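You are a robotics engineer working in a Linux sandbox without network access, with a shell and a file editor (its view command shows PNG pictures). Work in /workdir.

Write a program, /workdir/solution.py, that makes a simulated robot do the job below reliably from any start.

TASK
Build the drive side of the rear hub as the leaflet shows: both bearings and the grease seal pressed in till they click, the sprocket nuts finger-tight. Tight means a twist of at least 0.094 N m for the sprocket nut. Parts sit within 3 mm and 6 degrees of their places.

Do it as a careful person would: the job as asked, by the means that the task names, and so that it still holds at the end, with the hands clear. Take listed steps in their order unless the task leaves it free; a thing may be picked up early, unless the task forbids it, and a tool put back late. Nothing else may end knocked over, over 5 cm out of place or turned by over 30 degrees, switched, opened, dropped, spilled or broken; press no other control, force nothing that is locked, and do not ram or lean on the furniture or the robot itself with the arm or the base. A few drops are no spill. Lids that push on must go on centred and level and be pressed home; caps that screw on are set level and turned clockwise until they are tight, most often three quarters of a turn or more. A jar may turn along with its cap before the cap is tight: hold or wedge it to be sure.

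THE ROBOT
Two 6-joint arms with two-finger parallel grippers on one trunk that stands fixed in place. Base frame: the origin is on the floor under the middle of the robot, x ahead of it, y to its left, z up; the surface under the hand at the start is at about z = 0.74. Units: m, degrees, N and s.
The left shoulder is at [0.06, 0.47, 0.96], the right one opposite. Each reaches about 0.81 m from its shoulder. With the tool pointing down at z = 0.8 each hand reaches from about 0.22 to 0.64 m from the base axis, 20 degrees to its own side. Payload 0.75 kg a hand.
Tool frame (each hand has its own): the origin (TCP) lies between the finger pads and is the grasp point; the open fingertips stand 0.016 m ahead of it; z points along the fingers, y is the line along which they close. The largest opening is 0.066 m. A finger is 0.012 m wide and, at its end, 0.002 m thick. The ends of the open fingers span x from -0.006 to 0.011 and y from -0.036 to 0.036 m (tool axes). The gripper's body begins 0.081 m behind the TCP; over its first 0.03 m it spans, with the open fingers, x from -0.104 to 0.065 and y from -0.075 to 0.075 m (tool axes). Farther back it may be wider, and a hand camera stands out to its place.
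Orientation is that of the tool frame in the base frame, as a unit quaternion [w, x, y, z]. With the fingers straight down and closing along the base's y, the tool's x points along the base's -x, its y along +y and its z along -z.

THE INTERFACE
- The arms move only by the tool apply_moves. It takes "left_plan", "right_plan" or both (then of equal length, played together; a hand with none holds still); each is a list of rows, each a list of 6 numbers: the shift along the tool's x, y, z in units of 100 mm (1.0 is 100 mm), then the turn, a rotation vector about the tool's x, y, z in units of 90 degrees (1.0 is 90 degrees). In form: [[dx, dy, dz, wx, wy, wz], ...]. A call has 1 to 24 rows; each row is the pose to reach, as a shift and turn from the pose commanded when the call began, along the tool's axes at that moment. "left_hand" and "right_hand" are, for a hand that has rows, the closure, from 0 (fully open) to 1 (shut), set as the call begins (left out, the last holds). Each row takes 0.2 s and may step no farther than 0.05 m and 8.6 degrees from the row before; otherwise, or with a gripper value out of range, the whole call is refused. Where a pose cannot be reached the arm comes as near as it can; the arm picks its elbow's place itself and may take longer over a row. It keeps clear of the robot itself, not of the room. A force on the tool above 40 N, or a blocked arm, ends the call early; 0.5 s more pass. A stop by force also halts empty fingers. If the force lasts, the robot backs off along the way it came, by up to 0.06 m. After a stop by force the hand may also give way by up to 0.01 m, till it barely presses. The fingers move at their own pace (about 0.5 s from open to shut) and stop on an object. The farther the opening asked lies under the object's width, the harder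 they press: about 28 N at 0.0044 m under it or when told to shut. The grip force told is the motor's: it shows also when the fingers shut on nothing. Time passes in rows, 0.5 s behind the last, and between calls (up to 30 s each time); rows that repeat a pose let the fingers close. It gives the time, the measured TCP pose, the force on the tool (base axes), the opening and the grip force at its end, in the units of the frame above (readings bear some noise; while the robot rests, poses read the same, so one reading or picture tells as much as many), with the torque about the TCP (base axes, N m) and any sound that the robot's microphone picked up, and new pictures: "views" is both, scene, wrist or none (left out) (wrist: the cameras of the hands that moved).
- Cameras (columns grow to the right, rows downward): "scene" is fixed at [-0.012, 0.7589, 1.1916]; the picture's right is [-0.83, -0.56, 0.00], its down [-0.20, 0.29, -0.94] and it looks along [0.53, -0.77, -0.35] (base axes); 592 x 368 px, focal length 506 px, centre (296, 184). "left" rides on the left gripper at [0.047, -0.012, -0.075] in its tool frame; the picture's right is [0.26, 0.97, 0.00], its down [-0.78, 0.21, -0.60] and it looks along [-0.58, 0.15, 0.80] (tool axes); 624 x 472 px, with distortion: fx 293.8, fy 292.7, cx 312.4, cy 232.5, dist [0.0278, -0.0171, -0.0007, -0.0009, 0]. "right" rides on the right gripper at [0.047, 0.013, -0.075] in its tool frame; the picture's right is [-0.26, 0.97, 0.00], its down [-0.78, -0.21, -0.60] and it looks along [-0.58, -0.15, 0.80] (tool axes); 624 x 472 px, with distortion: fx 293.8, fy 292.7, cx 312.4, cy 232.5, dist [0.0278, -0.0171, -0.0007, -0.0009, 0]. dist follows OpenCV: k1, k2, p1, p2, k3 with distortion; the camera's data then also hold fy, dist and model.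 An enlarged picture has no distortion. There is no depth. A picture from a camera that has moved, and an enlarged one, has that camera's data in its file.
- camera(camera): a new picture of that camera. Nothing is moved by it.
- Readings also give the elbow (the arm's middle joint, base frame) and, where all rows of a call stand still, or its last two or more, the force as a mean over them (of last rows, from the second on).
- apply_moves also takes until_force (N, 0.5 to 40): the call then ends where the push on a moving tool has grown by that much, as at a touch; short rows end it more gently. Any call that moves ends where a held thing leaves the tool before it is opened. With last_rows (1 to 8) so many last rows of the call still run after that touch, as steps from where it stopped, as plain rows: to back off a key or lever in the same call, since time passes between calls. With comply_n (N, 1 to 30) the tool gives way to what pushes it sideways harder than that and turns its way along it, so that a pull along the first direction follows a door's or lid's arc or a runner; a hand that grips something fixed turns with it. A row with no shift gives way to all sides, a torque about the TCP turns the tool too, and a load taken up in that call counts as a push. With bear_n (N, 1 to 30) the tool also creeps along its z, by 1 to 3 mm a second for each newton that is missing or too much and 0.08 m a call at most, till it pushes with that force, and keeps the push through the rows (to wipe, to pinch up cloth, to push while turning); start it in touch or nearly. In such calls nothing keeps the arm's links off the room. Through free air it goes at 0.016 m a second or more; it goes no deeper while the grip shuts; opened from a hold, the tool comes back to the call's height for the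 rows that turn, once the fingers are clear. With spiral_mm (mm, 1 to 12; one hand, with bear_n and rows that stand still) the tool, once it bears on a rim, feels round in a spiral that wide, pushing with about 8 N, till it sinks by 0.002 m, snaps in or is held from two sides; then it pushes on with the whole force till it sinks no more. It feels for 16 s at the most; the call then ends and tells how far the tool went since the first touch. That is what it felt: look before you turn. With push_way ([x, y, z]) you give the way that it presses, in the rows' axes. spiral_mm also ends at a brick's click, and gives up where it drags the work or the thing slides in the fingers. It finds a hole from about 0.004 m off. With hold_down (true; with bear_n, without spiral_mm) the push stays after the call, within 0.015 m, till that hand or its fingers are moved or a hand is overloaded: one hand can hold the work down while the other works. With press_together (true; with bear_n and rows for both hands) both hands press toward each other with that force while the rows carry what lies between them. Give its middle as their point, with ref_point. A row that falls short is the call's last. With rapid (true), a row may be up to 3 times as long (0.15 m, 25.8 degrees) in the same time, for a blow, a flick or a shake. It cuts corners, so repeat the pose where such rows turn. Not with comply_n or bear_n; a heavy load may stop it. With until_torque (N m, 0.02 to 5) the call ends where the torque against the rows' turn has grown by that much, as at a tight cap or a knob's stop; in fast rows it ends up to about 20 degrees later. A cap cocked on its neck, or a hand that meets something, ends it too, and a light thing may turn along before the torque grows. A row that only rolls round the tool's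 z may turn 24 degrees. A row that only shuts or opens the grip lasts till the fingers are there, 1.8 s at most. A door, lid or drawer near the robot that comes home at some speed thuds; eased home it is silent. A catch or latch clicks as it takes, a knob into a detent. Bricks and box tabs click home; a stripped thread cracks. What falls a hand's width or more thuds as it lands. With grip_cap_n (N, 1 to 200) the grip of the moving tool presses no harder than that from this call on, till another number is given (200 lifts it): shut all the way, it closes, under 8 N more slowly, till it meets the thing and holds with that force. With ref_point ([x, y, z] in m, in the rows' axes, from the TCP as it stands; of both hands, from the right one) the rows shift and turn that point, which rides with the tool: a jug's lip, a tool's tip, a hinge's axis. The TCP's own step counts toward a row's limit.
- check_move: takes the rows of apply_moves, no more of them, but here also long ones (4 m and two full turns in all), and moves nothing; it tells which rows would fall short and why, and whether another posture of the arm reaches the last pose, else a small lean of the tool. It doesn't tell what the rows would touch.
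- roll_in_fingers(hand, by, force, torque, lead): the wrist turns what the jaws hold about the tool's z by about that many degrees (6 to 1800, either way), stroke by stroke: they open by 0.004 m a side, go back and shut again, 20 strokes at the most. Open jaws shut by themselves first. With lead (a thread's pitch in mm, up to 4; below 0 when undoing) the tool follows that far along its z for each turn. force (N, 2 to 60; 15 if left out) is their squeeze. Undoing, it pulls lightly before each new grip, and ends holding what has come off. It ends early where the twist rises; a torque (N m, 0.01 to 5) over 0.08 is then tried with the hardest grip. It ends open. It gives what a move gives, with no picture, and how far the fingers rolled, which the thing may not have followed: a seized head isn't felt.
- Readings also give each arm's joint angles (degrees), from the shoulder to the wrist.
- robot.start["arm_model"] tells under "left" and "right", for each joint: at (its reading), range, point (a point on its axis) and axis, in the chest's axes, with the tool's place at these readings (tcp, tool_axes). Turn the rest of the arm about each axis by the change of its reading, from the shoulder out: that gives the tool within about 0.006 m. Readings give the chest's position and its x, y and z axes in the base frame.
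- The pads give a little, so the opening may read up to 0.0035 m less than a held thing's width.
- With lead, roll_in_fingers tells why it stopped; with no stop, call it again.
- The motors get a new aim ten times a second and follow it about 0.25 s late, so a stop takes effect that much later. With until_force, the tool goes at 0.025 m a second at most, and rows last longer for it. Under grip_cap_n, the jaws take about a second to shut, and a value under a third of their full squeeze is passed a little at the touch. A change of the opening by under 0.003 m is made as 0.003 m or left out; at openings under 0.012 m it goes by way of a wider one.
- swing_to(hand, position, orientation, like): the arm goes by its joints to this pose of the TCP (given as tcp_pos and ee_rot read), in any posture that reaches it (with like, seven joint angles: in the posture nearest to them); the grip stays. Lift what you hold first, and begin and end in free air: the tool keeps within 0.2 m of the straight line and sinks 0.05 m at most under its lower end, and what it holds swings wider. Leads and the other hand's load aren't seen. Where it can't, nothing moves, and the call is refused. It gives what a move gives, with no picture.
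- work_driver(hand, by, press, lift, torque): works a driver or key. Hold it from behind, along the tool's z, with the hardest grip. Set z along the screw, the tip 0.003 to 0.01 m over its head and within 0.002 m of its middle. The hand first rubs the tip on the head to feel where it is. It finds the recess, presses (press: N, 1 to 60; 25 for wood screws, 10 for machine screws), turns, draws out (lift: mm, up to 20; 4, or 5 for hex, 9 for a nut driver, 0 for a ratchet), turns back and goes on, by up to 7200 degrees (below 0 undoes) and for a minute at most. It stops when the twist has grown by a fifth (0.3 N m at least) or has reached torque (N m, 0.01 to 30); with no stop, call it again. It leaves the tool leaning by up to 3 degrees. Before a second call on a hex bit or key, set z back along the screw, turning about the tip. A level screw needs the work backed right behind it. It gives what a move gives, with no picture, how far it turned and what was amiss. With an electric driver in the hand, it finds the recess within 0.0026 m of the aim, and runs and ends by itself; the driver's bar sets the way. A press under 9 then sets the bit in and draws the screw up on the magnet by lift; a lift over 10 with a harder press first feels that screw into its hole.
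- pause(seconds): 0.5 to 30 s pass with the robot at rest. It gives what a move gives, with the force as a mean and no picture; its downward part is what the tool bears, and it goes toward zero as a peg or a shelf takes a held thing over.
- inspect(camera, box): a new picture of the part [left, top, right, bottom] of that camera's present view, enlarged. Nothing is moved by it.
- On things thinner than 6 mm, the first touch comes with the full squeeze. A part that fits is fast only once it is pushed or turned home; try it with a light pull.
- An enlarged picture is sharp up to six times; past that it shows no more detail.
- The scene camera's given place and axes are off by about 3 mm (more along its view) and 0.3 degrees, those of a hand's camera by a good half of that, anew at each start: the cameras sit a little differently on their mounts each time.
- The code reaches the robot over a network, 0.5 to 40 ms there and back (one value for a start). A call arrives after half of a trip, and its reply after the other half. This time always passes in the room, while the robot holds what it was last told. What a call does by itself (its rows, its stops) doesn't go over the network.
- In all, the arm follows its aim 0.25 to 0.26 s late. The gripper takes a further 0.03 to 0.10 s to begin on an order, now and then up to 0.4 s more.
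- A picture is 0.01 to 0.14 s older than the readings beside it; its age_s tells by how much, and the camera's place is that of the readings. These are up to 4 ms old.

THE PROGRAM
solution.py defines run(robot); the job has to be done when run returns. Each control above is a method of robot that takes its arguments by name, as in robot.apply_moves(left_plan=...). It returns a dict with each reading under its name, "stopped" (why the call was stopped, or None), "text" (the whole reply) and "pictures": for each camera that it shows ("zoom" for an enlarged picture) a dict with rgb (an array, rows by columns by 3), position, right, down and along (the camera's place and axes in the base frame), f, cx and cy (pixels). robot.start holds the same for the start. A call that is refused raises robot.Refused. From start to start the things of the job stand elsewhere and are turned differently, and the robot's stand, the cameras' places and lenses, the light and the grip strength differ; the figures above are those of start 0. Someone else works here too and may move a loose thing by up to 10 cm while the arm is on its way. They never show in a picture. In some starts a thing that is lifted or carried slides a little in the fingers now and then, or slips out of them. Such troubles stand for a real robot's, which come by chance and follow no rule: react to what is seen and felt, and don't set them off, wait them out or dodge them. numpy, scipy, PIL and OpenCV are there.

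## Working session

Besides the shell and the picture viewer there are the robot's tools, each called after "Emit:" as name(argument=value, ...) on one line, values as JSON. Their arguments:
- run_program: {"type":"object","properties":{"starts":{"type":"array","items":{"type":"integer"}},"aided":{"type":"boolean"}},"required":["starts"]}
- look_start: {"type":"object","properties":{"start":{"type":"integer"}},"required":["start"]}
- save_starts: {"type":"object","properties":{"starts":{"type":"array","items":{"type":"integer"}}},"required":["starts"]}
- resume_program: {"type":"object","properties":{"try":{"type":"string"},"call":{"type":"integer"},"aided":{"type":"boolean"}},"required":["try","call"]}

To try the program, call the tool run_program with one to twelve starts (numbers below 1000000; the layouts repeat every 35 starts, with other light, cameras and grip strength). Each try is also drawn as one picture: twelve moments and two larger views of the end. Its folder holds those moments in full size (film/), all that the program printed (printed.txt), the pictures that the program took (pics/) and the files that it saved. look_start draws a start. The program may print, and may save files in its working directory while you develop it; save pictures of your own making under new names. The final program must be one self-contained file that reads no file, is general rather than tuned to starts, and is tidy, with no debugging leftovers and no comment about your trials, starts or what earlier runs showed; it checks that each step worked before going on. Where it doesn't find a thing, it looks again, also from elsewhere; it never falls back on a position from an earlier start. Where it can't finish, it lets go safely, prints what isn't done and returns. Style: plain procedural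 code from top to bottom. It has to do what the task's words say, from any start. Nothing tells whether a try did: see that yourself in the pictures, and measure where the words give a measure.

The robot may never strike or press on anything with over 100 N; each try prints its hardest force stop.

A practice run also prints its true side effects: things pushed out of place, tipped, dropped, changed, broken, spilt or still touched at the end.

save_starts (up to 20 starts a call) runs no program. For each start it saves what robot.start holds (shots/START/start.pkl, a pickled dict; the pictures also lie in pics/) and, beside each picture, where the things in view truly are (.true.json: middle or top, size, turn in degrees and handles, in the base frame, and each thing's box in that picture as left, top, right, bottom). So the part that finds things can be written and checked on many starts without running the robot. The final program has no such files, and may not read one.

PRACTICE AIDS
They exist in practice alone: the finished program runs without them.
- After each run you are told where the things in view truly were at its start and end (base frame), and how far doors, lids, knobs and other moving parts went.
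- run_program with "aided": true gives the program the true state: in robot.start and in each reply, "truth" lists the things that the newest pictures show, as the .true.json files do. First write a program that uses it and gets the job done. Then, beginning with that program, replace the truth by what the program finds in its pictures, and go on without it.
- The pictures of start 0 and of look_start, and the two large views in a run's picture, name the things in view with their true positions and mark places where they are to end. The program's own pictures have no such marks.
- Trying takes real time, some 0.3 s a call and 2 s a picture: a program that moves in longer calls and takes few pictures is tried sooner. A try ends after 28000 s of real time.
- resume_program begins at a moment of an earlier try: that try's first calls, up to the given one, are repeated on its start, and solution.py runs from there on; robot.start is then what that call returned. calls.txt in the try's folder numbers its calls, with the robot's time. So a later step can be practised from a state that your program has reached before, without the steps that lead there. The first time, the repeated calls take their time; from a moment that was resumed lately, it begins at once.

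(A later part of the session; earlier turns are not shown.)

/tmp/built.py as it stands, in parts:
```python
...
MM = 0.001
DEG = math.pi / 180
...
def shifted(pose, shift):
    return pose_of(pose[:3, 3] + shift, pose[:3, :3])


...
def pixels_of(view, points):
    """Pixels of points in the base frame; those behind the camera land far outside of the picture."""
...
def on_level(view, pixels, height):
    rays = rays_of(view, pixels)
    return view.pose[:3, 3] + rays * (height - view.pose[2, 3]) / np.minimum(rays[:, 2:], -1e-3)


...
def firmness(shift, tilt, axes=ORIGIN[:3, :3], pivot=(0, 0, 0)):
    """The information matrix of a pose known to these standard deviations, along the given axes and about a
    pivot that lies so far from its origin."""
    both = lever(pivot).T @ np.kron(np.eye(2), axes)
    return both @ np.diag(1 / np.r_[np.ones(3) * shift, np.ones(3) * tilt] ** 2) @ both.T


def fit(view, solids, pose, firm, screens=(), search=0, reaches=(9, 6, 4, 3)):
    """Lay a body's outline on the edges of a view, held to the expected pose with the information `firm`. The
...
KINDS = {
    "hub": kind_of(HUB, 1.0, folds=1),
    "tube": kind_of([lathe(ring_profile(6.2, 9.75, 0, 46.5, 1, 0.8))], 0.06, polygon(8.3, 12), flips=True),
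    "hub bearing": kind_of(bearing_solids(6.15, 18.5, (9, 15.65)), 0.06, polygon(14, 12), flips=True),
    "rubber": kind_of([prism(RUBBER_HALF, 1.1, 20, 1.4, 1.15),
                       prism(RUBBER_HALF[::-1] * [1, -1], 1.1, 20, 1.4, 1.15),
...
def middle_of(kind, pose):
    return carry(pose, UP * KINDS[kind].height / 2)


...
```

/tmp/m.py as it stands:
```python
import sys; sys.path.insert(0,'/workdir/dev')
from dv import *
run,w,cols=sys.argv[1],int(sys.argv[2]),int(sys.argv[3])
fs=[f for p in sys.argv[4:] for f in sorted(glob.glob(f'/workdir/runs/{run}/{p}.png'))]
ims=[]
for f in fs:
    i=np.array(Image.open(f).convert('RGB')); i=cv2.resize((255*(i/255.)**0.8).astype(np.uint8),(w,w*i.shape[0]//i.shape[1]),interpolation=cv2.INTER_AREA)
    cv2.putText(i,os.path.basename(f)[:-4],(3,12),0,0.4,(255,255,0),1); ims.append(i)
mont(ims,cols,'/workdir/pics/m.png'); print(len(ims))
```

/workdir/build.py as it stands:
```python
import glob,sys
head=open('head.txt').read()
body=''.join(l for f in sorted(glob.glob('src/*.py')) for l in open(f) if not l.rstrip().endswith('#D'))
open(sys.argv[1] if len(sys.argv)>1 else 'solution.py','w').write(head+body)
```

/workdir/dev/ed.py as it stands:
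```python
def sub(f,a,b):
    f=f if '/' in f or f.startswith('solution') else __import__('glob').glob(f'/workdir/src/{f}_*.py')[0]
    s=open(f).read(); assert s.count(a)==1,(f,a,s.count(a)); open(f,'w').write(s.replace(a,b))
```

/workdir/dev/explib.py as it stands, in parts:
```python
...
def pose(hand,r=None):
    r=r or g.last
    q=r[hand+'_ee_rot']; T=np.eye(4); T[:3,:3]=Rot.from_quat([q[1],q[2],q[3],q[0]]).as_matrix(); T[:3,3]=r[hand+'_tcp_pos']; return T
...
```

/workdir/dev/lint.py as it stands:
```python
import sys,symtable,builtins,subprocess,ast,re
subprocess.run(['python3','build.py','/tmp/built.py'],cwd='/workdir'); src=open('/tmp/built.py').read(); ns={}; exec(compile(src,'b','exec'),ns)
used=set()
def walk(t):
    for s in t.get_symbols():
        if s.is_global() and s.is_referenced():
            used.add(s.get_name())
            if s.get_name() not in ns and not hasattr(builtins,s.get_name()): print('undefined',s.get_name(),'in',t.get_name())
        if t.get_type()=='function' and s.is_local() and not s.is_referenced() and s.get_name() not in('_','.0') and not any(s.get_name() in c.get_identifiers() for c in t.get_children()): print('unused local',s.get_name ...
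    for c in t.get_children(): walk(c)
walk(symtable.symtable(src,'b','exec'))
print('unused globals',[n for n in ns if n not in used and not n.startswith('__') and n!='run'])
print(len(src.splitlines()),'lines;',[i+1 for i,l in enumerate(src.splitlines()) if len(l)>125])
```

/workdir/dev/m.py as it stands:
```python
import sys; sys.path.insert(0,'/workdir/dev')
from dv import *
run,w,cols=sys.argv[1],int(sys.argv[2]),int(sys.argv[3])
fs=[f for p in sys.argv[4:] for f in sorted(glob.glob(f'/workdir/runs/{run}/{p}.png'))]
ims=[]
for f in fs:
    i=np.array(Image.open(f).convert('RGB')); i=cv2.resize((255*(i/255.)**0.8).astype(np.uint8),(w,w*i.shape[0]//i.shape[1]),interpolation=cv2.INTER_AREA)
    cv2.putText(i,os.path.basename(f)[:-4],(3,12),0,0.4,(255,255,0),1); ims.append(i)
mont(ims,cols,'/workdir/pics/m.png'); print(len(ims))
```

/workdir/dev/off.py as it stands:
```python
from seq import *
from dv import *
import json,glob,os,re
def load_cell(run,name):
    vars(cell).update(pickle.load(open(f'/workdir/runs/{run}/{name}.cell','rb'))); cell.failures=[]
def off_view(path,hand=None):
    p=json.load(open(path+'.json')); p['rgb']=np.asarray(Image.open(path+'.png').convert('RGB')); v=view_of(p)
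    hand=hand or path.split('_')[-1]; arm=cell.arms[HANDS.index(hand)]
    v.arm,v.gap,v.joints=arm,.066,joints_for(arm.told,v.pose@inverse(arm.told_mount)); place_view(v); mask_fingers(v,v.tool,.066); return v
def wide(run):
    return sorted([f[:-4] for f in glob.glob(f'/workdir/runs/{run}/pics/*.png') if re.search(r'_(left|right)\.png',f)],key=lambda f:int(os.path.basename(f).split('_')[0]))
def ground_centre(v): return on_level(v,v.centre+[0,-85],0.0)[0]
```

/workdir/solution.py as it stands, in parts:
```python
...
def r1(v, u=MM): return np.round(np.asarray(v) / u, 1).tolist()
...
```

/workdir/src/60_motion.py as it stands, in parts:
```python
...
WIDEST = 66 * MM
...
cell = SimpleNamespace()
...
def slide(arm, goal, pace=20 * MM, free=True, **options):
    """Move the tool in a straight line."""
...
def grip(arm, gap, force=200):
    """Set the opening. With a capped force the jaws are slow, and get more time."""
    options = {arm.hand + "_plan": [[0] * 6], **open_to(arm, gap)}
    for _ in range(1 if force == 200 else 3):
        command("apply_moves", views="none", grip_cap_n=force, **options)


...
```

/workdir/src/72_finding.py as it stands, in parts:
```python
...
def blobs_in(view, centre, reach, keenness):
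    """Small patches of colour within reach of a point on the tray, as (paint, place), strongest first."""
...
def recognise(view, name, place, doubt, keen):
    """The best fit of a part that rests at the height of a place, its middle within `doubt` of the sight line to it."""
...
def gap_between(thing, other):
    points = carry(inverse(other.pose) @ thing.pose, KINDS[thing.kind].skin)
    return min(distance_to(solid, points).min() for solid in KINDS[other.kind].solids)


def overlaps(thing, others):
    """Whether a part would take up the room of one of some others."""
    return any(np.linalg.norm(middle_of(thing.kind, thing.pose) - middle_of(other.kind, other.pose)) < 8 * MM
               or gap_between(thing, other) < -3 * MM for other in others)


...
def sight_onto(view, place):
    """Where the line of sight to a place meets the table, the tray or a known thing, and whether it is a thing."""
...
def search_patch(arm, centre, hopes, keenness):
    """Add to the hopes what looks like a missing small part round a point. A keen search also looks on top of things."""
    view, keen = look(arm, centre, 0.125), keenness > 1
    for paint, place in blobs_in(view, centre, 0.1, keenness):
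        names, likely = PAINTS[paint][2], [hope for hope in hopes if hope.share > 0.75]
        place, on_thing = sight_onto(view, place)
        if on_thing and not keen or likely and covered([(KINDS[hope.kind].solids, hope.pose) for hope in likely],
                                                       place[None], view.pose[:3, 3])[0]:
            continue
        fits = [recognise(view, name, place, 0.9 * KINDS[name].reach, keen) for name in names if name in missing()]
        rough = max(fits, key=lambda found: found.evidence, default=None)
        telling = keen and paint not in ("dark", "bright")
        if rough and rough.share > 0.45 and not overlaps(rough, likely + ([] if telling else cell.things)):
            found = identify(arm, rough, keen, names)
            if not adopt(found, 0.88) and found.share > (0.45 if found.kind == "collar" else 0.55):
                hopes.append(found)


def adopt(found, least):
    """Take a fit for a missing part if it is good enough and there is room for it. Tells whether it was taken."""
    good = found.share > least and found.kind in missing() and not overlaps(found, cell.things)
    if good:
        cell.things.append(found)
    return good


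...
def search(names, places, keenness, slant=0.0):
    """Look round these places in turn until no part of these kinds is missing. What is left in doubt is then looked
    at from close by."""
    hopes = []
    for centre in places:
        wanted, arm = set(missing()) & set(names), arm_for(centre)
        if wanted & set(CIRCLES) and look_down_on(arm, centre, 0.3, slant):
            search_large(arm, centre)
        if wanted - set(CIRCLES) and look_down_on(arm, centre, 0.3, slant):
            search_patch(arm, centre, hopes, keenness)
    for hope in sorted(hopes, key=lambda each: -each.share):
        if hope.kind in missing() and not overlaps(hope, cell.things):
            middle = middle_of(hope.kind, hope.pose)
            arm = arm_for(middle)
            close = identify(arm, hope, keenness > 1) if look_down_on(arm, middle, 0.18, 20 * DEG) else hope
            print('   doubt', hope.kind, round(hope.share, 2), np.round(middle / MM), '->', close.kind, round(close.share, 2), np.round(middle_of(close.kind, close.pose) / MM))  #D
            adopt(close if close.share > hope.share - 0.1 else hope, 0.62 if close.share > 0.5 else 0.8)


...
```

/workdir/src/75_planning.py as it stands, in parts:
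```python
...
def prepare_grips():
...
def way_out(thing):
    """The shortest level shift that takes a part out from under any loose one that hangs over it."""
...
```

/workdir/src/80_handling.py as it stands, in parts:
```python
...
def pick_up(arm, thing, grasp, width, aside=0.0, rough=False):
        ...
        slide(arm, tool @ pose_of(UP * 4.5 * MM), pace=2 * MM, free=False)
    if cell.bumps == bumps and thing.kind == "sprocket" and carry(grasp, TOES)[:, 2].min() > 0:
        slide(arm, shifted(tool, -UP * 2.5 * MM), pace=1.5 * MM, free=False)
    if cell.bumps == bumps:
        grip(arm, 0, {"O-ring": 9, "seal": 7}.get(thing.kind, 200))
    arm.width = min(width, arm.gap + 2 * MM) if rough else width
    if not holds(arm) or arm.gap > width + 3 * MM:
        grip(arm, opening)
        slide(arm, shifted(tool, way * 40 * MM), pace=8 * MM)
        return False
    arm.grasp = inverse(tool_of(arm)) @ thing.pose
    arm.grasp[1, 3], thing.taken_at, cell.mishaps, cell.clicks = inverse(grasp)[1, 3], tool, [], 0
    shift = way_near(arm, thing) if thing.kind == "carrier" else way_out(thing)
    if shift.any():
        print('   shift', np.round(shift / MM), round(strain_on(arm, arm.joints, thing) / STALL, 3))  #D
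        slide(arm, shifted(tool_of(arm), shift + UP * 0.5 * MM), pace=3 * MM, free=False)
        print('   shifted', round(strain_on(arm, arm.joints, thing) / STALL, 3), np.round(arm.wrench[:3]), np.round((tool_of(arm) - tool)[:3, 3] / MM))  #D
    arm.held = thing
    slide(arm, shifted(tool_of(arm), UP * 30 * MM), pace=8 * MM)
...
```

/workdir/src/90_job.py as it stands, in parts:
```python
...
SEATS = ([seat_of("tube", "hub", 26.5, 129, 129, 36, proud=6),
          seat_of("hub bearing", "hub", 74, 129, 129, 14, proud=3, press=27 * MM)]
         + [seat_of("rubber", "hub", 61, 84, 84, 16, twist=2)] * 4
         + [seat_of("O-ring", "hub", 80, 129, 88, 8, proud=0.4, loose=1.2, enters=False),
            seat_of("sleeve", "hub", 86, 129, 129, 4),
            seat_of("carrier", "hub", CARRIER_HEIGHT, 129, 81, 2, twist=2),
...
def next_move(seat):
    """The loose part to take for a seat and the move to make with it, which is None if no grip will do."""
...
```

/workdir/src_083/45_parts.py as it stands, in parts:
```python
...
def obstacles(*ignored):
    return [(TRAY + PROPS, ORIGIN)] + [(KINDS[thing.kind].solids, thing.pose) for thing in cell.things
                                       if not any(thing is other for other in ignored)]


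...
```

```bash
cd /workdir/dev; export OMP_NUM_THREADS=1; cat > t_122b.py <<'E'
from off import *
run='083_start122'
load_cell(run,'s4')
P=np.array([-108,282,10])*MM
v=off_view(f'/workdir/runs/{run}/pics/645_zoom','left')
t=time.time(); f=recognise(v,'rubber',on_level(v,pixels_of(v,P),0.0)[0],0.4*KINDS['rubber'].reach,True); print(f.share,f.evidence,r1(middle_of('rubber',f.pose)),overlaps(f,cell.things),[r1(gap_between(f,t)) for t in cell.things if t.kind=='driver'],time.time()-t)
for n in (320,375,644):
    v=off_view(f'/workdir/runs/{run}/pics/{n}_zoom','left'); c=ground_centre(v)
    bl=[(p,r1(x)) for p,x in blobs_in(v,P*[1,1,0],0.1,1.2)]; print(n,bl)
    for p,x in blobs_in(v,P*[1,1,0],0.1,1.2):
        if p=='dark' and np.linalg.norm((x-P)[:2])<45*MM:
            pl,on=sight_onto(v,x); f=recognise(v,'rubber',pl,0.9*KINDS['rubber'].reach,True); print('   ',r1(pl),on,round(f.share,2),r1(middle_of('rubber',f.pose)))
E
timeout 250 python3 t_122b.py; cd ..; python3 dev/m.py 083_start122 420 3 pics/320_zoom pics/644_zoom pics/645_zoom
```

```text
0.8829787234042553 0.19071819978708204 [-108.2, 284.2, 10.1] True [-10.4] 4.970229148864746
320 [('dark', [-26.0, 209.0, 0.0]), ('dark', [-136.0, 290.0, 0.0]), ('dark', [-93.0, 307.0, 0.0]), ('dark', [-102.0, 279.0, 0.0]), ('yellow', [-138.0, 302.0, 0.0]), ('dark', [-62.0, 215.0, 0.0]), ('bright', [-110.0, 304.0, 0.0]), ('dark', [-48.0, 324.0, 0.0]), ('bright', [-151.0, 313.0, 0.0]), ('bright', [-159.0, 341.0, 0.0]), ('red', [-139.0, 302.0, 0.0]), ('blue', [-132.0, 331.0, 0.0]), ('bright', [-122.0, 278.0, 0.0]), ('bright', [-58.0, 213.0, 0.0]), ('blue', [-167.0, 333.0, 0.0]), ('dark', [-141.0, 380.0, 0.0]), ('bright', [-92.0, 281.0, 0.0]), ('blue', [-98.0, 330.0, 0.0]), ('green', [-98.0, 330.0, 0.0])]
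    [-133.5, 279.6, 52.3] True 0.46 [-136.0, 292.3, 10.1]
    [-93.0, 307.0, 0.0] False 0.68 [-106.6, 282.7, 10.1]
    [-102.0, 279.0, 0.0] False 0.68 [-106.6, 282.7, 10.1]
375 [('dark', [-62.0, 215.0, 0.0]), ('dark', [-104.0, 286.0, 0.0]), ('dark', [-64.0, 336.0, 0.0]), ('yellow', [-164.0, 297.0, 0.0]), ('bright', [-80.0, 328.0, 0.0]), ('bright', [-48.0, 212.0, 0.0]), ('dark', [-143.0, 275.0, 0.0]), ('bright', [-112.0, 299.0, 0.0]), ('bright', [-151.0, 285.0, 0.0]), ('red', [-166.0, 301.0, 0.0])]
    [-104.0, 286.0, 0.0] False 0.85 [-106.6, 283.7, 10.0]
    [-140.9, 286.9, 62.0] True 0.38 [-116.3, 282.8, 10.4]
644 [('yellow', [-149.0, 299.0, 0.0]), ('bright', [-123.0, 284.0, 0.0]), ('dark', [-99.0, 276.0, 0.0]), ('dark', [-121.0, 274.0, 0.0]), ('dark', [-145.0, 291.0, 0.0])]
    [-99.0, 276.0, 0.0] False 0.83 [-106.9, 284.6, 10.2]
    [-121.0, 274.0, 0.0] False 0.83 [-106.9, 284.6, 10.2]
    [-135.7, 282.1, 23.5] True 0.62 [-104.6, 280.6, 10.1]
3
```

View /workdir/pics/m.png

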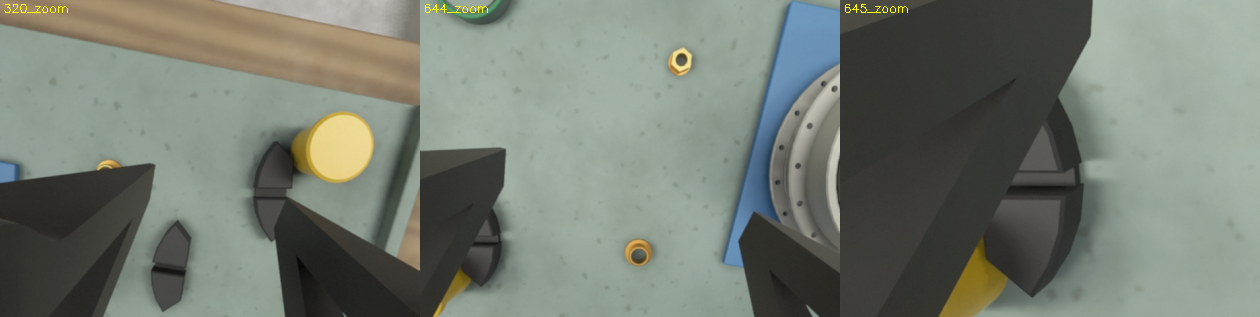

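```bash
cd /workdir/dev; export OMP_NUM_THREADS=1; grep -n '"driver"' ../src/45_parts.py; cat > /tmp/e3.py <<'E'
from ed import sub
sub('72','''def overlaps(thing, others):
    """Whether a part would take up the room of one of some others."""
    return any(np.linalg.norm(middle_of(thing.kind, thing.pose) - middle_of(other.kind, other.pose)) < 8 * MM
               or gap_between(thing, other) < -3 * MM for other in others)
''','''def overlaps(thing, others, sure=0.82):
    """Whether a part would take up the room of one of some others. If its fit is better than `sure`, it may have
    pushed a loose one aside."""
    return any(np.linalg.norm(middle_of(thing.kind, thing.pose) - middle_of(other.kind, other.pose)) < 8 * MM
               or gap_between(thing, other) < (-3 if other.placed or thing.share < sure else -15) * MM for other in others)
''')
sub('72',"not overlaps(rough, likely + ([] if telling else cell.things)):","not overlaps(rough, likely + ([] if telling else cell.things), 0.65):")
sub('72',"not overlaps(hope, cell.things):","not overlaps(hope, cell.things, 0.65):")
sub('80','''        slide(arm, shifted(tool, way * 40 * MM), pace=8 * MM)
        return False
''','''        slide(arm, shifted(tool, way * 45 * MM), pace=8 * MM)
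        grip(arm, WIDEST)
        return False
''')
E
PYTHONPATH=. python3 /tmp/e3.py; grep -n "overlaps(" ../src/*.py | cut -c1-160; cat > t_122c.py <<'E'
from off import *
run='083_start122'
prepare_grips(); load_cell(run,'s4')
P=np.array([-108,282,10])*MM
v=off_view(f'/workdir/runs/{run}/pics/645_zoom','left')
f=recognise(v,'rubber',on_level(v,pixels_of(v,P),0.0)[0],0.4*KINDS['rubber'].reach,True); print(f.share,adopt(f,0.88))
v2=off_view(f'/workdir/runs/{run}/pics/375_zoom','left'); d=[t for t in cell.things if t.kind=='driver'][0]; old=d.pose.copy(); cell.things.remove(d) if False else None
g=fit(v2,KINDS['driver'].solids,d.pose,firmness(np.array([10,10,1])*MM,np.array([1,1,5])*DEG),obstacles(d),v2.focal[0]*0.05,(12,7,4,3)); print('driver',r1(old[:3,3]),r1(g.pose[:3,3]),g.share)
t=time.time(); th,mv=next_move(SEATS[5]); print(th.kind,mv and (mv[0],mv[1],mv[3].place is None),time.time()-t, r1(way_out(th)))
E
timeout 250 python3 t_122c.py
```

```text
65:    "driver": kind_of([lathe([(0, 0), (18, 0), (18, 51), (21, 51), (21, 60), (19, 62), (0, 62)])], 0.08),
../src/72_finding.py:191:def overlaps(thing, others, sure=0.82):
../src/72_finding.py:270:        if rough and rough.share > 0.45 and not overlaps(rough, likely + ([] if telling else cell.things), 0.65):
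../src/72_finding.py:278:    good = found.share > least and found.kind in missing() and not overlaps(found, cell.things)
../src/72_finding.py:299:        if hope.kind in missing() and not overlaps(hope, cell.things, 0.65):
0.8829787234042553 True
driver [-139.0, 299.8, 0.0] [-142.6, 310.2, 0.2] 0.32673267326732675
rubber (0, 578, False) 0.49865126609802246 [0.0, 0.0, 0.0]
```

```bash
cd /workdir/dev; export OMP_NUM_THREADS=1; python3 lint.py | grep -v "unused local\| in top"; timeout 300 python3 smoke.py 2>&1 | head -1; cd ..; python3 build.py; cp solution.py dev/sol_084_clean.py; rm -rf src_084; cp -r src src_084; cat head.txt; grep -n "print(\|#D\|open(\|traceback\|pickle\|^class \|import " solution.py; grep -n "#" solution.py | grep -v "# ------" | cut -c1-170; python3 -c "import ast;ast.parse(open('solution.py').read());print('parses')"; ls runs/083_start113/film | tail -3; cat dev/smoke.py
```

```text
unused globals []
2614 lines; []
smoke ok
"""Builds the drive side of a rear hub with two soft arms and their hand cameras.

The hub is found first and serves to learn the errors of both arms. The loose parts are found by colour and outline.
Each is then measured where it lies, in the hand and at its seat, and is looked at again once it has been let go."""

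6:import itertools
7:import math
8:from types import SimpleNamespace
10:import cv2
11:import numpy as np
12:from scipy.spatial import KDTree
13:from scipy.spatial.transform import Rotation
2607:        print("Stopped by:", trouble)
2614:    print("Not done: " + ", ".join(seat.kind for seat in left) if left else "The drive side of the hub is built.")
301:# Cross-sections of a finger in the tool's frame: z, least x, most x, inner y, outer y (from the finger's tip).
596:# A nut's thin flange doesn't keep it from lying level on one of its flats.
617:# An arm has two chains: `told` gives poses as the robot reads them, and `true` gives them in the frame of the
618:# work, whose origin lies on the tray under the hub's spindle.
1189:# Per paint: weights on the logarithms of red, green and blue that make it stand out, by how much it has to, and
1190:# the parts that it may belong to.
1197:# The angles about their y axis by which parts may have fallen over.
1200:# The large parts show as circles: radius, height, and whether the edges there run along the circle or across it.
1634:    least = -2 * MM if thing.kind == "rubber" else 0.8 * MM  # A finger wedges its way into a rubber's slot.
2228:# The studs lie too far off for an upright tool, so the hand leans, and swings about the stud stroke by stroke.
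2235:# Kinds of stroke: its length and the bank of the jaws, in degrees, and how much worse it is than the first.
parses
09_1978s.png
10_2701s.png
11_2889s.png
"""runs solution.py against a dummy robot that never moves, to catch slips of the pen"""
import sys,pickle,os,importlib.util,glob
os.makedirs('/tmp/smoke',exist_ok=True); os.chdir('/tmp/smoke')
S=pickle.load(open(sorted(glob.glob('/workdir/shots/*/start.pkl'))[0],'rb'))
class Enough(BaseException): pass
class R:
    class Refused(Exception): pass
    start=S; n=0
    def __getattr__(s,k):
        def f(**a):
            s.n+=1
            if s.n>14: raise Enough
            r=dict(S); r['text']='time_s: 1'; r['stopped']='left force' if s.n==3 else None; r['pictures']=dict(S['pictures'],zoom=S['pictures']['left']); return r
        return f
sp=importlib.util.spec_from_file_location('s','/workdir/solution.py'); m=importlib.util.module_from_spec(sp); sp.loader.exec_module(m)
try: m.run(R())
except Enough: print('smoke ok')
if os.path.exists('log.txt'): print(open('log.txt').read()[-800:])
```

```bash
cd /workdir/dev; export OMP_NUM_THREADS=1; rm -f /tmp/smoke/log.txt; timeout 300 python3 smoke.py 2>&1 | head -3; cd ..; cat > dev/ends.py <<'E'
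import sys,glob
from PIL import Image, ImageDraw
runs=sys.argv[1:]; W=420
tiles=[]
for r in runs:
    im=Image.open(f'/workdir/runs/{r}/film.png').convert('RGB'); w,h=im.size
    t=im.crop((0,h-400,w//2,h)).resize((W,W*400*2//w)); ImageDraw.Draw(t).text((4,4),r,fill=(255,0,0)); tiles.append(t)
n=3; H=tiles[0].size[1]; M=Image.new('RGB',(n*W,-(-len(tiles)//n)*H))
for k,t in enumerate(tiles): M.paste(t,(k%n*W,k//n*H))
M.save('/workdir/pics/m.png')
E
cat > dev/last.py <<'E'
"""the last overview of the work in each run: the newest film frame, enlarged on the hub"""
import sys,glob,numpy as np,cv2
from PIL import Image, ImageDraw
runs=sys.argv[1:]; tiles=[]
for r in runs:
    im=np.asarray(Image.open(sorted(glob.glob(f'/workdir/runs/{r}/film/*.png'))[-1]).convert('RGB')).astype(int)
    blue=((im[...,2]-im[...,0]>55)&(im[...,2]-im[...,1]>20)).astype(np.uint8); blue[:im.shape[0]//4]=0
    k,lab,st,c=cv2.connectedComponentsWithStats(cv2.dilate(blue,np.ones((9,9)))); i=1+st[1:,4].argmax(); x,y=c[i]; s=im.shape[1]/640
    t=Image.fromarray(im.astype(np.uint8)).crop((int(x-150*s),int(y-130*s),int(x+150*s),int(y+130*s))).resize((420,364),Image.LANCZOS); ImageDraw.Draw(t).text((4,4),r,fill=(255,0,0)); tiles.append(t)
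n=3 if len(tiles)<7 else 4; M=Image.new('RGB',(n*420,-(-len(tiles)//n)*364))
for k,t in enumerate(tiles): M.paste(t,(k%n*420,k//n*364))
M.save('/workdir/pics/m.png'); print(im.shape)
E
python3 dev/last.py 083_start1{11,12,13,14,15,16,17,18,19,20,21}
```

```text
smoke ok
(400, 640, 3)
```

View /workdir/pics/m.png

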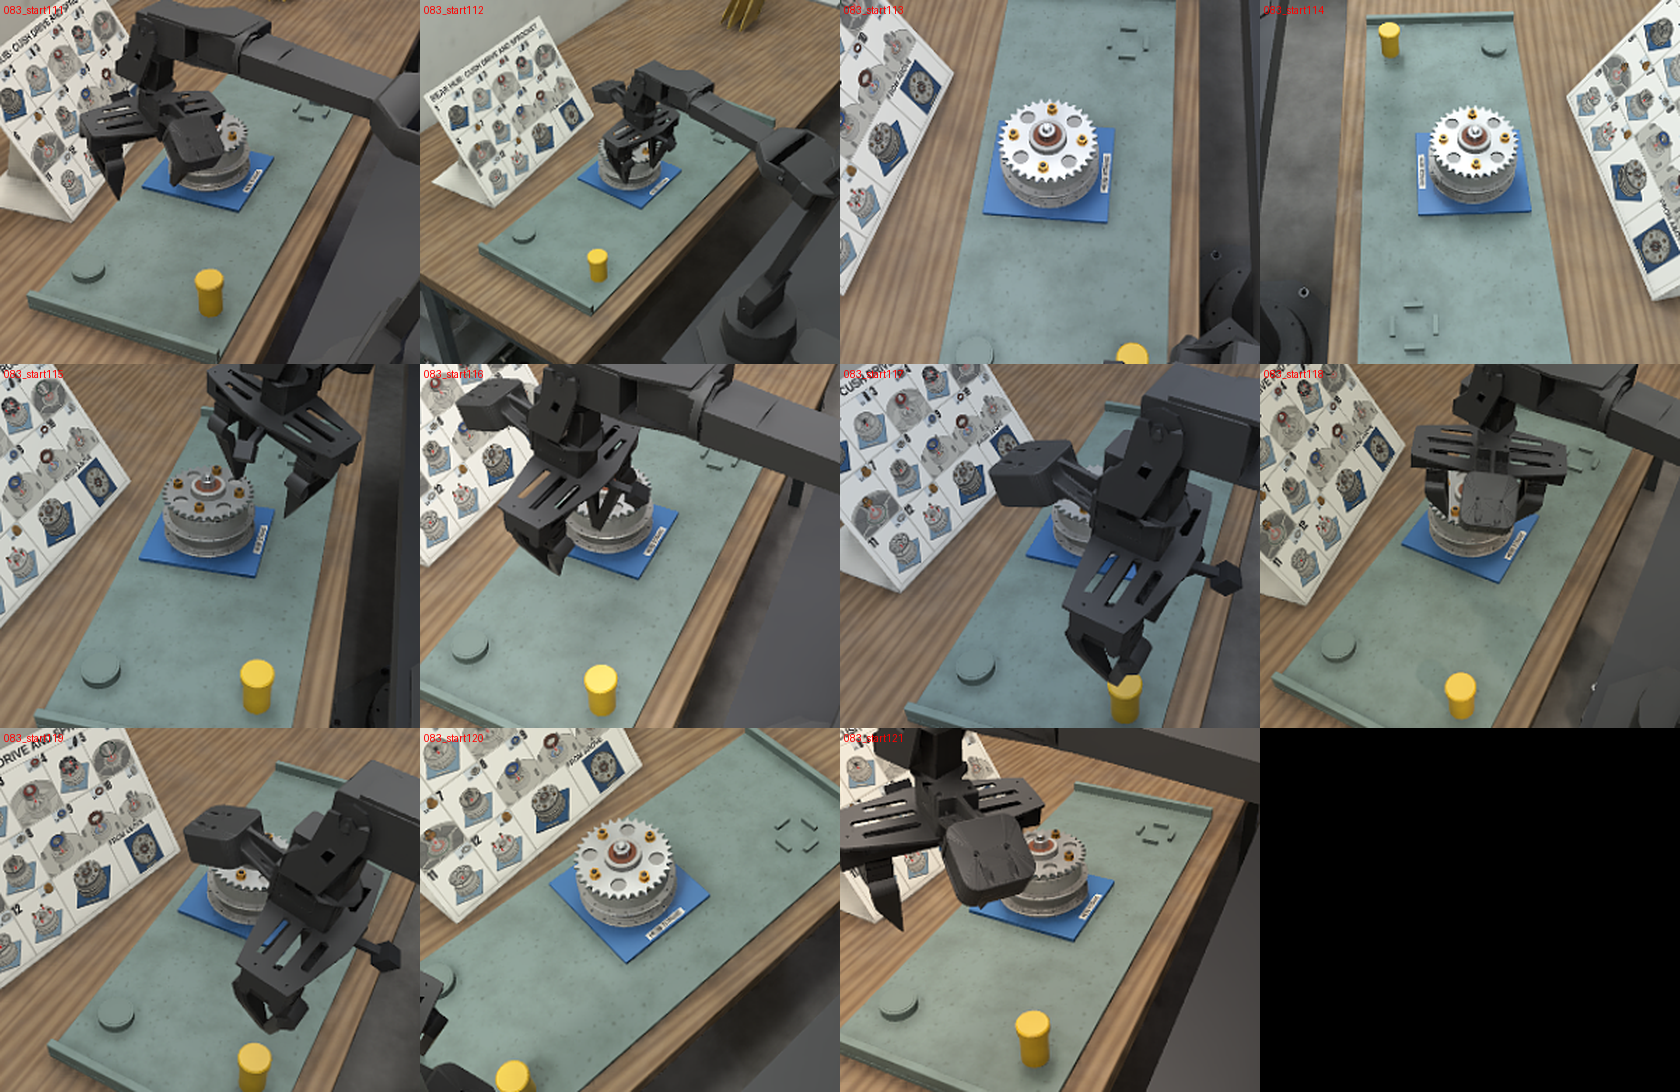

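Emit:
run_program(starts=[123,124,125,126,127,128])

```text
start 123: the program ran to its end; ended at 4007 s after 3662 calls; force stops 3, the hardest at 42 N; side effects: none; picture: runs/084_start123/film.png
truly, at the start (base frame, m): distance tube middle [0.316, 0.002, 0.772], turned -128.0 degrees; sealing ring middle [0.55, 0.25, 0.765], turned -90.0 degrees; cush rubber middle [0.445, 0.1, 0.759], turned -90.0 degrees; cush rubber middle [0.41, 0.154, 0.759], turned 82.0 degrees; cush rubber middle [0.445, 0.224, 0.759], turned -90.0 degrees; cush rubber middle [0.442, 0.314, 0.759], turned 95.0 degrees; flanged sleeve middle [0.35, 0.052, 0.756], turned 108.0 degrees; sprocket carrier middle [0.542, -0.27, 0.769], turned -91.0 degrees; axle collar middle [0.272, 0.17, 0.752], turned 91.0 degrees; rear sprocket middle [0.373, -0.32, 0.762], turned -90.0 degrees; hub bearing middle [0.58, 0.203, 0.755], turned -113.0 degrees; carrier bearing middle [0.589, -0.462, 0.746], turned -173.0 degrees; grease seal middle [0.324, -0.374, 0.753], turned -102.0 degrees; sprocket nut middle [0.297, 0.057, 0.754], turned 53.0 degrees; sprocket nut middle [0.306, -0.065, 0.754], turned -14.0 degrees; sprocket nut middle [0.317, -0.034, 0.754], turned -168.0 degrees
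truly, at the end (base frame, m): distance tube middle [0.477, -0.05, 0.798], turned 157.0 degrees; sealing ring middle [0.476, -0.05, 0.83], turned 150.0 degrees; cush rubber middle [0.432, -0.049, 0.819], turned 179.0 degrees; cush rubber middle [0.521, -0.05, 0.819], turned 0.0 degrees; cush rubber middle [0.477, -0.005, 0.819], turned 89.0 degrees; cush rubber middle [0.476, -0.095, 0.819], turned -91.0 degrees; flanged sleeve middle [0.476, -0.05, 0.841], turned 32.0 degrees; sprocket carrier middle [0.476, -0.05, 0.837], turned 180.0 degrees; axle collar middle [0.272, 0.17, 0.752], turned 91.0 degrees; rear sprocket middle [0.378, -0.314, 0.762], turned -90.0 degrees; hub bearing middle [0.476, -0.05, 0.828], turned -69.0 degrees; carrier bearing middle [0.476, -0.05, 0.843], turned 162.0 degrees; grease seal middle [0.475, -0.051, 0.853], turned 160.0 degrees; sprocket nut middle [0.296, 0.057, 0.754], turned 53.0 degrees; sprocket nut middle [0.305, -0.065, 0.754], turned -14.0 degrees; sprocket nut middle [0.316, -0.034, 0.754], turned -168.0 degrees
Not done: seal, collar, sprocket, nut, nut, nut, nut

start 124: the program ran to its end; ended at 2277 s after 1407 calls; force stops 0; side effects: none; picture: runs/084_start124/film.png
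truly, at the start (base frame, m): distance tube middle [0.648, 0.116, 0.772], turned -57.0 degrees; sealing ring middle [0.6, 0.25, 0.765], turned -90.0 degrees; cush rubber middle [0.589, 0.196, 0.759], turned 91.0 degrees; cush rubber middle [0.529, 0.127, 0.759], turned 175.0 degrees; cush rubber middle [0.461, 0.108, 0.759], turned -92.0 degrees; cush rubber middle [0.461, 0.231, 0.759], turned -170.0 degrees; flanged sleeve middle [0.46, 0.308, 0.756], turned -172.0 degrees; sprocket carrier middle [0.575, -0.235, 0.769], turned -90.0 degrees; axle collar middle [0.319, -0.019, 0.752], turned -89.0 degrees; rear sprocket middle [0.423, -0.32, 0.762], turned -90.0 degrees; hub bearing middle [0.341, 0.098, 0.755], turned -14.0 degrees; carrier bearing middle [0.621, -0.396, 0.755], turned -59.0 degrees; grease seal middle [0.473, -0.189, 0.753], turned 31.0 degrees; sprocket nut middle [0.422, 0.168, 0.754], turned 176.0 degrees; sprocket nut middle [0.602, 0.1, 0.754], turned -106.0 degrees; sprocket nut middle [0.386, -0.01, 0.754], turned 1.0 degrees
truly, at the end (base frame, m): sealing ring middle [0.53, -0.05, 0.83], turned -6.0 degrees; cush rubber middle [0.531, -0.005, 0.819], turned 89.0 degrees; cush rubber middle [0.485, -0.048, 0.819], turned 179.0 degrees; cush rubber middle [0.528, -0.095, 0.819], turned -91.0 degrees; cush rubber middle [0.575, -0.052, 0.819], turned -1.0 degrees; flanged sleeve middle [0.53, -0.05, 0.841], turned 41.0 degrees; sprocket carrier middle [0.53, -0.049, 0.837], turned -92.0 degrees; axle collar middle [0.53, -0.05, 0.859], turned 130.0 degrees; rear sprocket middle [0.53, -0.049, 0.842], turned 88.0 degrees; grease seal middle [0.53, -0.049, 0.853], turned 107.0 degrees; sprocket nut middle [0.532, 0.001, 0.85], turned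 100.0 degrees; sprocket nut middle [0.58, -0.051, 0.85], turned -51.0 degrees; sprocket nut middle [0.48, -0.048, 0.85], turned 25.0 degrees; sprocket nut middle [0.528, -0.099, 0.85], turned 128.0 degrees; bearing driver middle [0.39, 0.25, 0.78], turned -90.0 degrees
The drive side of the hub is built.

start 125: the program ran to its end; ended at 2113 s after 1329 calls; force stops 0; side effects: none; picture: runs/084_start125/film.png
truly, at the start (base frame, m): distance tube middle [0.345, 0.195, 0.772], turned 75.0 degrees; sealing ring middle [0.6, 0.35, 0.765], turned -90.0 degrees; cush rubber middle [0.624, 0.186, 0.759], turned 48.0 degrees; cush rubber middle [0.456, 0.224, 0.759], turned -140.0 degrees; cush rubber middle [0.495, 0.324, 0.759], turned -90.0 degrees; cush rubber middle [0.495, 0.386, 0.759], turned -90.0 degrees; flanged sleeve middle [0.572, 0.294, 0.756], turned -46.0 degrees; sprocket carrier middle [0.575, -0.135, 0.769], turned -90.0 degrees; axle collar middle [0.316, 0.238, 0.752], turned 90.0 degrees; rear sprocket middle [0.423, -0.22, 0.762], turned -90.0 degrees; hub bearing middle [0.633, 0.278, 0.755], turned 32.0 degrees; carrier bearing middle [0.621, -0.279, 0.755], turned -43.0 degrees; grease seal middle [0.363, -0.163, 0.753], turned -161.0 degrees; sprocket nut middle [0.317, 0.352, 0.745], turned 3.0 degrees; sprocket nut middle [0.345, 0.059, 0.754], turned 163.0 degrees; sprocket nut middle [0.407, 0.163, 0.754], turned -159.0 degrees
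truly, at the end (base frame, m): sprocket carrier middle [0.53, 0.051, 0.837], turned -2.0 degrees; axle collar middle [0.53, 0.051, 0.859], turned 36.0 degrees; rear sprocket middle [0.53, 0.052, 0.842], turned -92.0 degrees; grease seal middle [0.53, 0.051, 0.853], turned -53.0 degrees; sprocket nut middle [0.58, 0.05, 0.85], turned 105.0 degrees; sprocket nut middle [0.48, 0.053, 0.85], turned -10.0 degrees; sprocket nut middle [0.528, 0.002, 0.85], turned 40.0 degrees; bearing driver middle [0.39, 0.35, 0.78], turned -90.0 degrees
The drive side of the hub is built.

start 126: the program ran to its end; ended at 2124 s after 1346 calls; force stops 0; side effects: none; picture: runs/084_start126/film.png
truly, at the start (base frame, m): distance tube middle [0.307, 0.101, 0.772], turned -39.0 degrees; sealing ring middle [0.55, 0.3, 0.765], turned -90.0 degrees; cush rubber middle [0.406, 0.149, 0.759], turned 54.0 degrees; cush rubber middle [0.445, 0.212, 0.759], turned -90.0 degrees; cush rubber middle [0.28, 0.206, 0.755], turned -178.0 degrees; cush rubber middle [0.422, 0.275, 0.759], turned -131.0 degrees; flanged sleeve middle [0.548, 0.354, 0.756], turned 10.0 degrees; sprocket carrier middle [0.525, -0.185, 0.769], turned -90.0 degrees; axle collar middle [0.622, 0.145, 0.752], turned 89.0 degrees; rear sprocket middle [0.373, -0.27, 0.762], turned -90.0 degrees; hub bearing middle [0.338, 0.03, 0.755], turned 7.0 degrees; carrier bearing middle [0.417, -0.155, 0.755], turned -51.0 degrees; grease seal middle [0.501, -0.293, 0.753], turned 110.0 degrees; sprocket nut middle [0.292, 0.035, 0.754], turned 84.0 degrees; sprocket nut middle [0.523, 0.261, 0.754], turned -112.0 degrees; sprocket nut middle [0.281, 0.274, 0.745], turned 128.0 degrees
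truly, at the end (base frame, m): sprocket carrier middle [0.48, 0.001, 0.837], turned -2.0 degrees; axle collar middle [0.48, 0.0, 0.859], turned -72.0 degrees; rear sprocket middle [0.48, 0.001, 0.842], turned 88.0 degrees; grease seal middle [0.48, 0.001, 0.853], turned -68.0 degrees; sprocket nut middle [0.53, -0.001, 0.85], turned 116.0 degrees; sprocket nut middle [0.479, -0.049, 0.85], turned -107.0 degrees; bearing driver middle [0.34, 0.3, 0.78], turned -90.0 degrees
The drive side of the hub is built.

start 127: the program ran to its end; ended at 2305 s after 1483 calls; force stops 0; side effects: none; picture: runs/084_start127/film.png
truly, at the start (base frame, m): distance tube middle [0.306, 0.222, 0.75], turned -90.0 degrees; sealing ring middle [0.6, 0.45, 0.765], turned -90.0 degrees; cush rubber middle [0.489, 0.289, 0.759], turned 97.0 degrees; cush rubber middle [0.447, 0.372, 0.759], turned -79.0 degrees; cush rubber middle [0.495, 0.424, 0.759], turned -90.0 degrees; cush rubber middle [0.48, 0.498, 0.759], turned 59.0 degrees; flanged sleeve middle [0.577, 0.396, 0.756], turned -170.0 degrees; sprocket carrier middle [0.575, -0.035, 0.769], turned -90.0 degrees; axle collar middle [0.328, 0.374, 0.754], turned 171.0 degrees; rear sprocket middle [0.423, -0.12, 0.762], turned -90.0 degrees; hub bearing middle [0.636, 0.38, 0.755], turned 16.0 degrees; carrier bearing middle [0.628, -0.159, 0.755], turned -90.0 degrees; grease seal middle [0.52, -0.202, 0.753], turned 173.0 degrees; sprocket nut middle [0.354, 0.274, 0.754], turned -65.0 degrees; sprocket nut middle [0.367, 0.053, 0.754], turned -158.0 degrees; sprocket nut middle [0.564, 0.3, 0.754], turned 78.0 degrees
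truly, at the end (base frame, m): sprocket carrier middle [0.53, 0.151, 0.837], turned 178.0 degrees; axle collar middle [0.53, 0.151, 0.859], turned -7.0 degrees; rear sprocket middle [0.53, 0.151, 0.842], turned -92.0 degrees; grease seal middle [0.53, 0.151, 0.853], turned -172.0 degrees; sprocket nut middle [0.48, 0.152, 0.85], turned -172.0 degrees; sprocket nut middle [0.531, 0.201, 0.85], turned 144.0 degrees; sprocket nut middle [0.58, 0.149, 0.85], turned 66.0 degrees; sprocket nut middle [0.528, 0.101, 0.85], turned 5.0 degrees; bearing driver middle [0.39, 0.45, 0.78], turned -90.0 degrees
The drive side of the hub is built.

start 128: the program ran to its end; ended at 2400 s after 1491 calls; force stops 0; side effects: none; picture: runs/084_start128/film.png
truly, at the start (base frame, m): distance tube middle [0.348, 0.039, 0.772], turned -158.0 degrees; sealing ring middle [0.6, 0.4, 0.765], turned -90.0 degrees; cush rubber middle [0.495, 0.25, 0.759], turned -90.0 degrees; cush rubber middle [0.495, 0.312, 0.759], turned -90.0 degrees; cush rubber middle [0.495, 0.374, 0.759], turned -90.0 degrees; cush rubber middle [0.495, 0.436, 0.759], turned -90.0 degrees; flanged sleeve middle [0.428, 0.335, 0.756], turned 144.0 degrees; sprocket carrier middle [0.575, -0.085, 0.769], turned -90.0 degrees; axle collar middle [0.367, 0.32, 0.759], turned 85.0 degrees; rear sprocket middle [0.423, -0.17, 0.762], turned -90.0 degrees; hub bearing middle [0.616, 0.349, 0.755], turned -60.0 degrees; carrier bearing middle [0.634, -0.195, 0.755], turned 50.0 degrees; grease seal middle [0.35, -0.078, 0.753], turned 35.0 degrees; sprocket nut middle [0.4, 0.006, 0.754], turned 100.0 degrees; sprocket nut middle [0.646, 0.22, 0.754], turned -118.0 degrees; sprocket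 nut middle [0.572, 0.253, 0.754], turned 55.0 degrees
truly, at the end (base frame, m): sprocket carrier middle [0.531, 0.1, 0.837], turned 90.0 degrees; axle collar middle [0.531, 0.099, 0.859], turned 172.0 degrees; rear sprocket middle [0.531, 0.099, 0.842], turned -90.0 degrees; grease seal middle [0.531, 0.1, 0.853], turned 17.0 degrees; sprocket nut middle [0.531, 0.05, 0.85], turned 68.0 degrees; sprocket nut middle [0.581, 0.099, 0.85], turned -96.0 degrees; sprocket nut middle [0.531, 0.15, 0.85], turned 51.0 degrees; sprocket nut middle [0.481, 0.1, 0.85], turned 35.0 degrees; bearing driver middle [0.391, 0.4, 0.78], turned -90.0 degrees
The drive side of the hub is built.
```

```bash
cd /workdir; for s in 123 124 125 126 127 128; do ls -l --time-style=+%T runs/084_start$s/calls.txt | awk '{print $6,$7}'; done; ls -l --time-style=+%T runs/084_start124/pics | awk '{print $6}' | sort | sed -n '2p;$p'; cat runs/084_start123/printed.txt | head; grep -v "apply_moves$\|inspect$" runs/084_start123/calls.txt | head -20; ls runs/084_start123/film; L=$(ls runs/084_start123/pics | grep zoom.png | sort -n | sed 's/.png//'); N=$(echo "$L" | wc -l); echo $N; P=$(echo "$L" | awk -v n=$N 'NR>190 && (NR-190)%int((n-190)/20)==0 {printf "pics/%s ", $0}'); python3 dev/m.py 084_start123 300 5 $P
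```

```text
00:00:00 runs/084_start123/calls.txt
00:00:00 runs/084_start124/calls.txt
00:00:00 runs/084_start125/calls.txt
00:00:00 runs/084_start126/calls.txt
00:00:00 runs/084_start127/calls.txt
00:00:00 runs/084_start128/calls.txt
00:00:00
00:00:00
Not done: seal, collar, sprocket, nut, nut, nut, nut
2 4.1 s swing_to
4 7.1 s swing_to
6 9.9 s camera
24 43.2 s camera
42 77.0 s camera
3662 4006.9 s swing_to
00_0s.png
01_85s.png
02_200s.png
03_394s.png
04_746s.png
05_1026s.png
06_1407s.png
07_1922s.png
08_2619s.png
09_3057s.png
10_3570s.png
11_4007s.png
821
20
```

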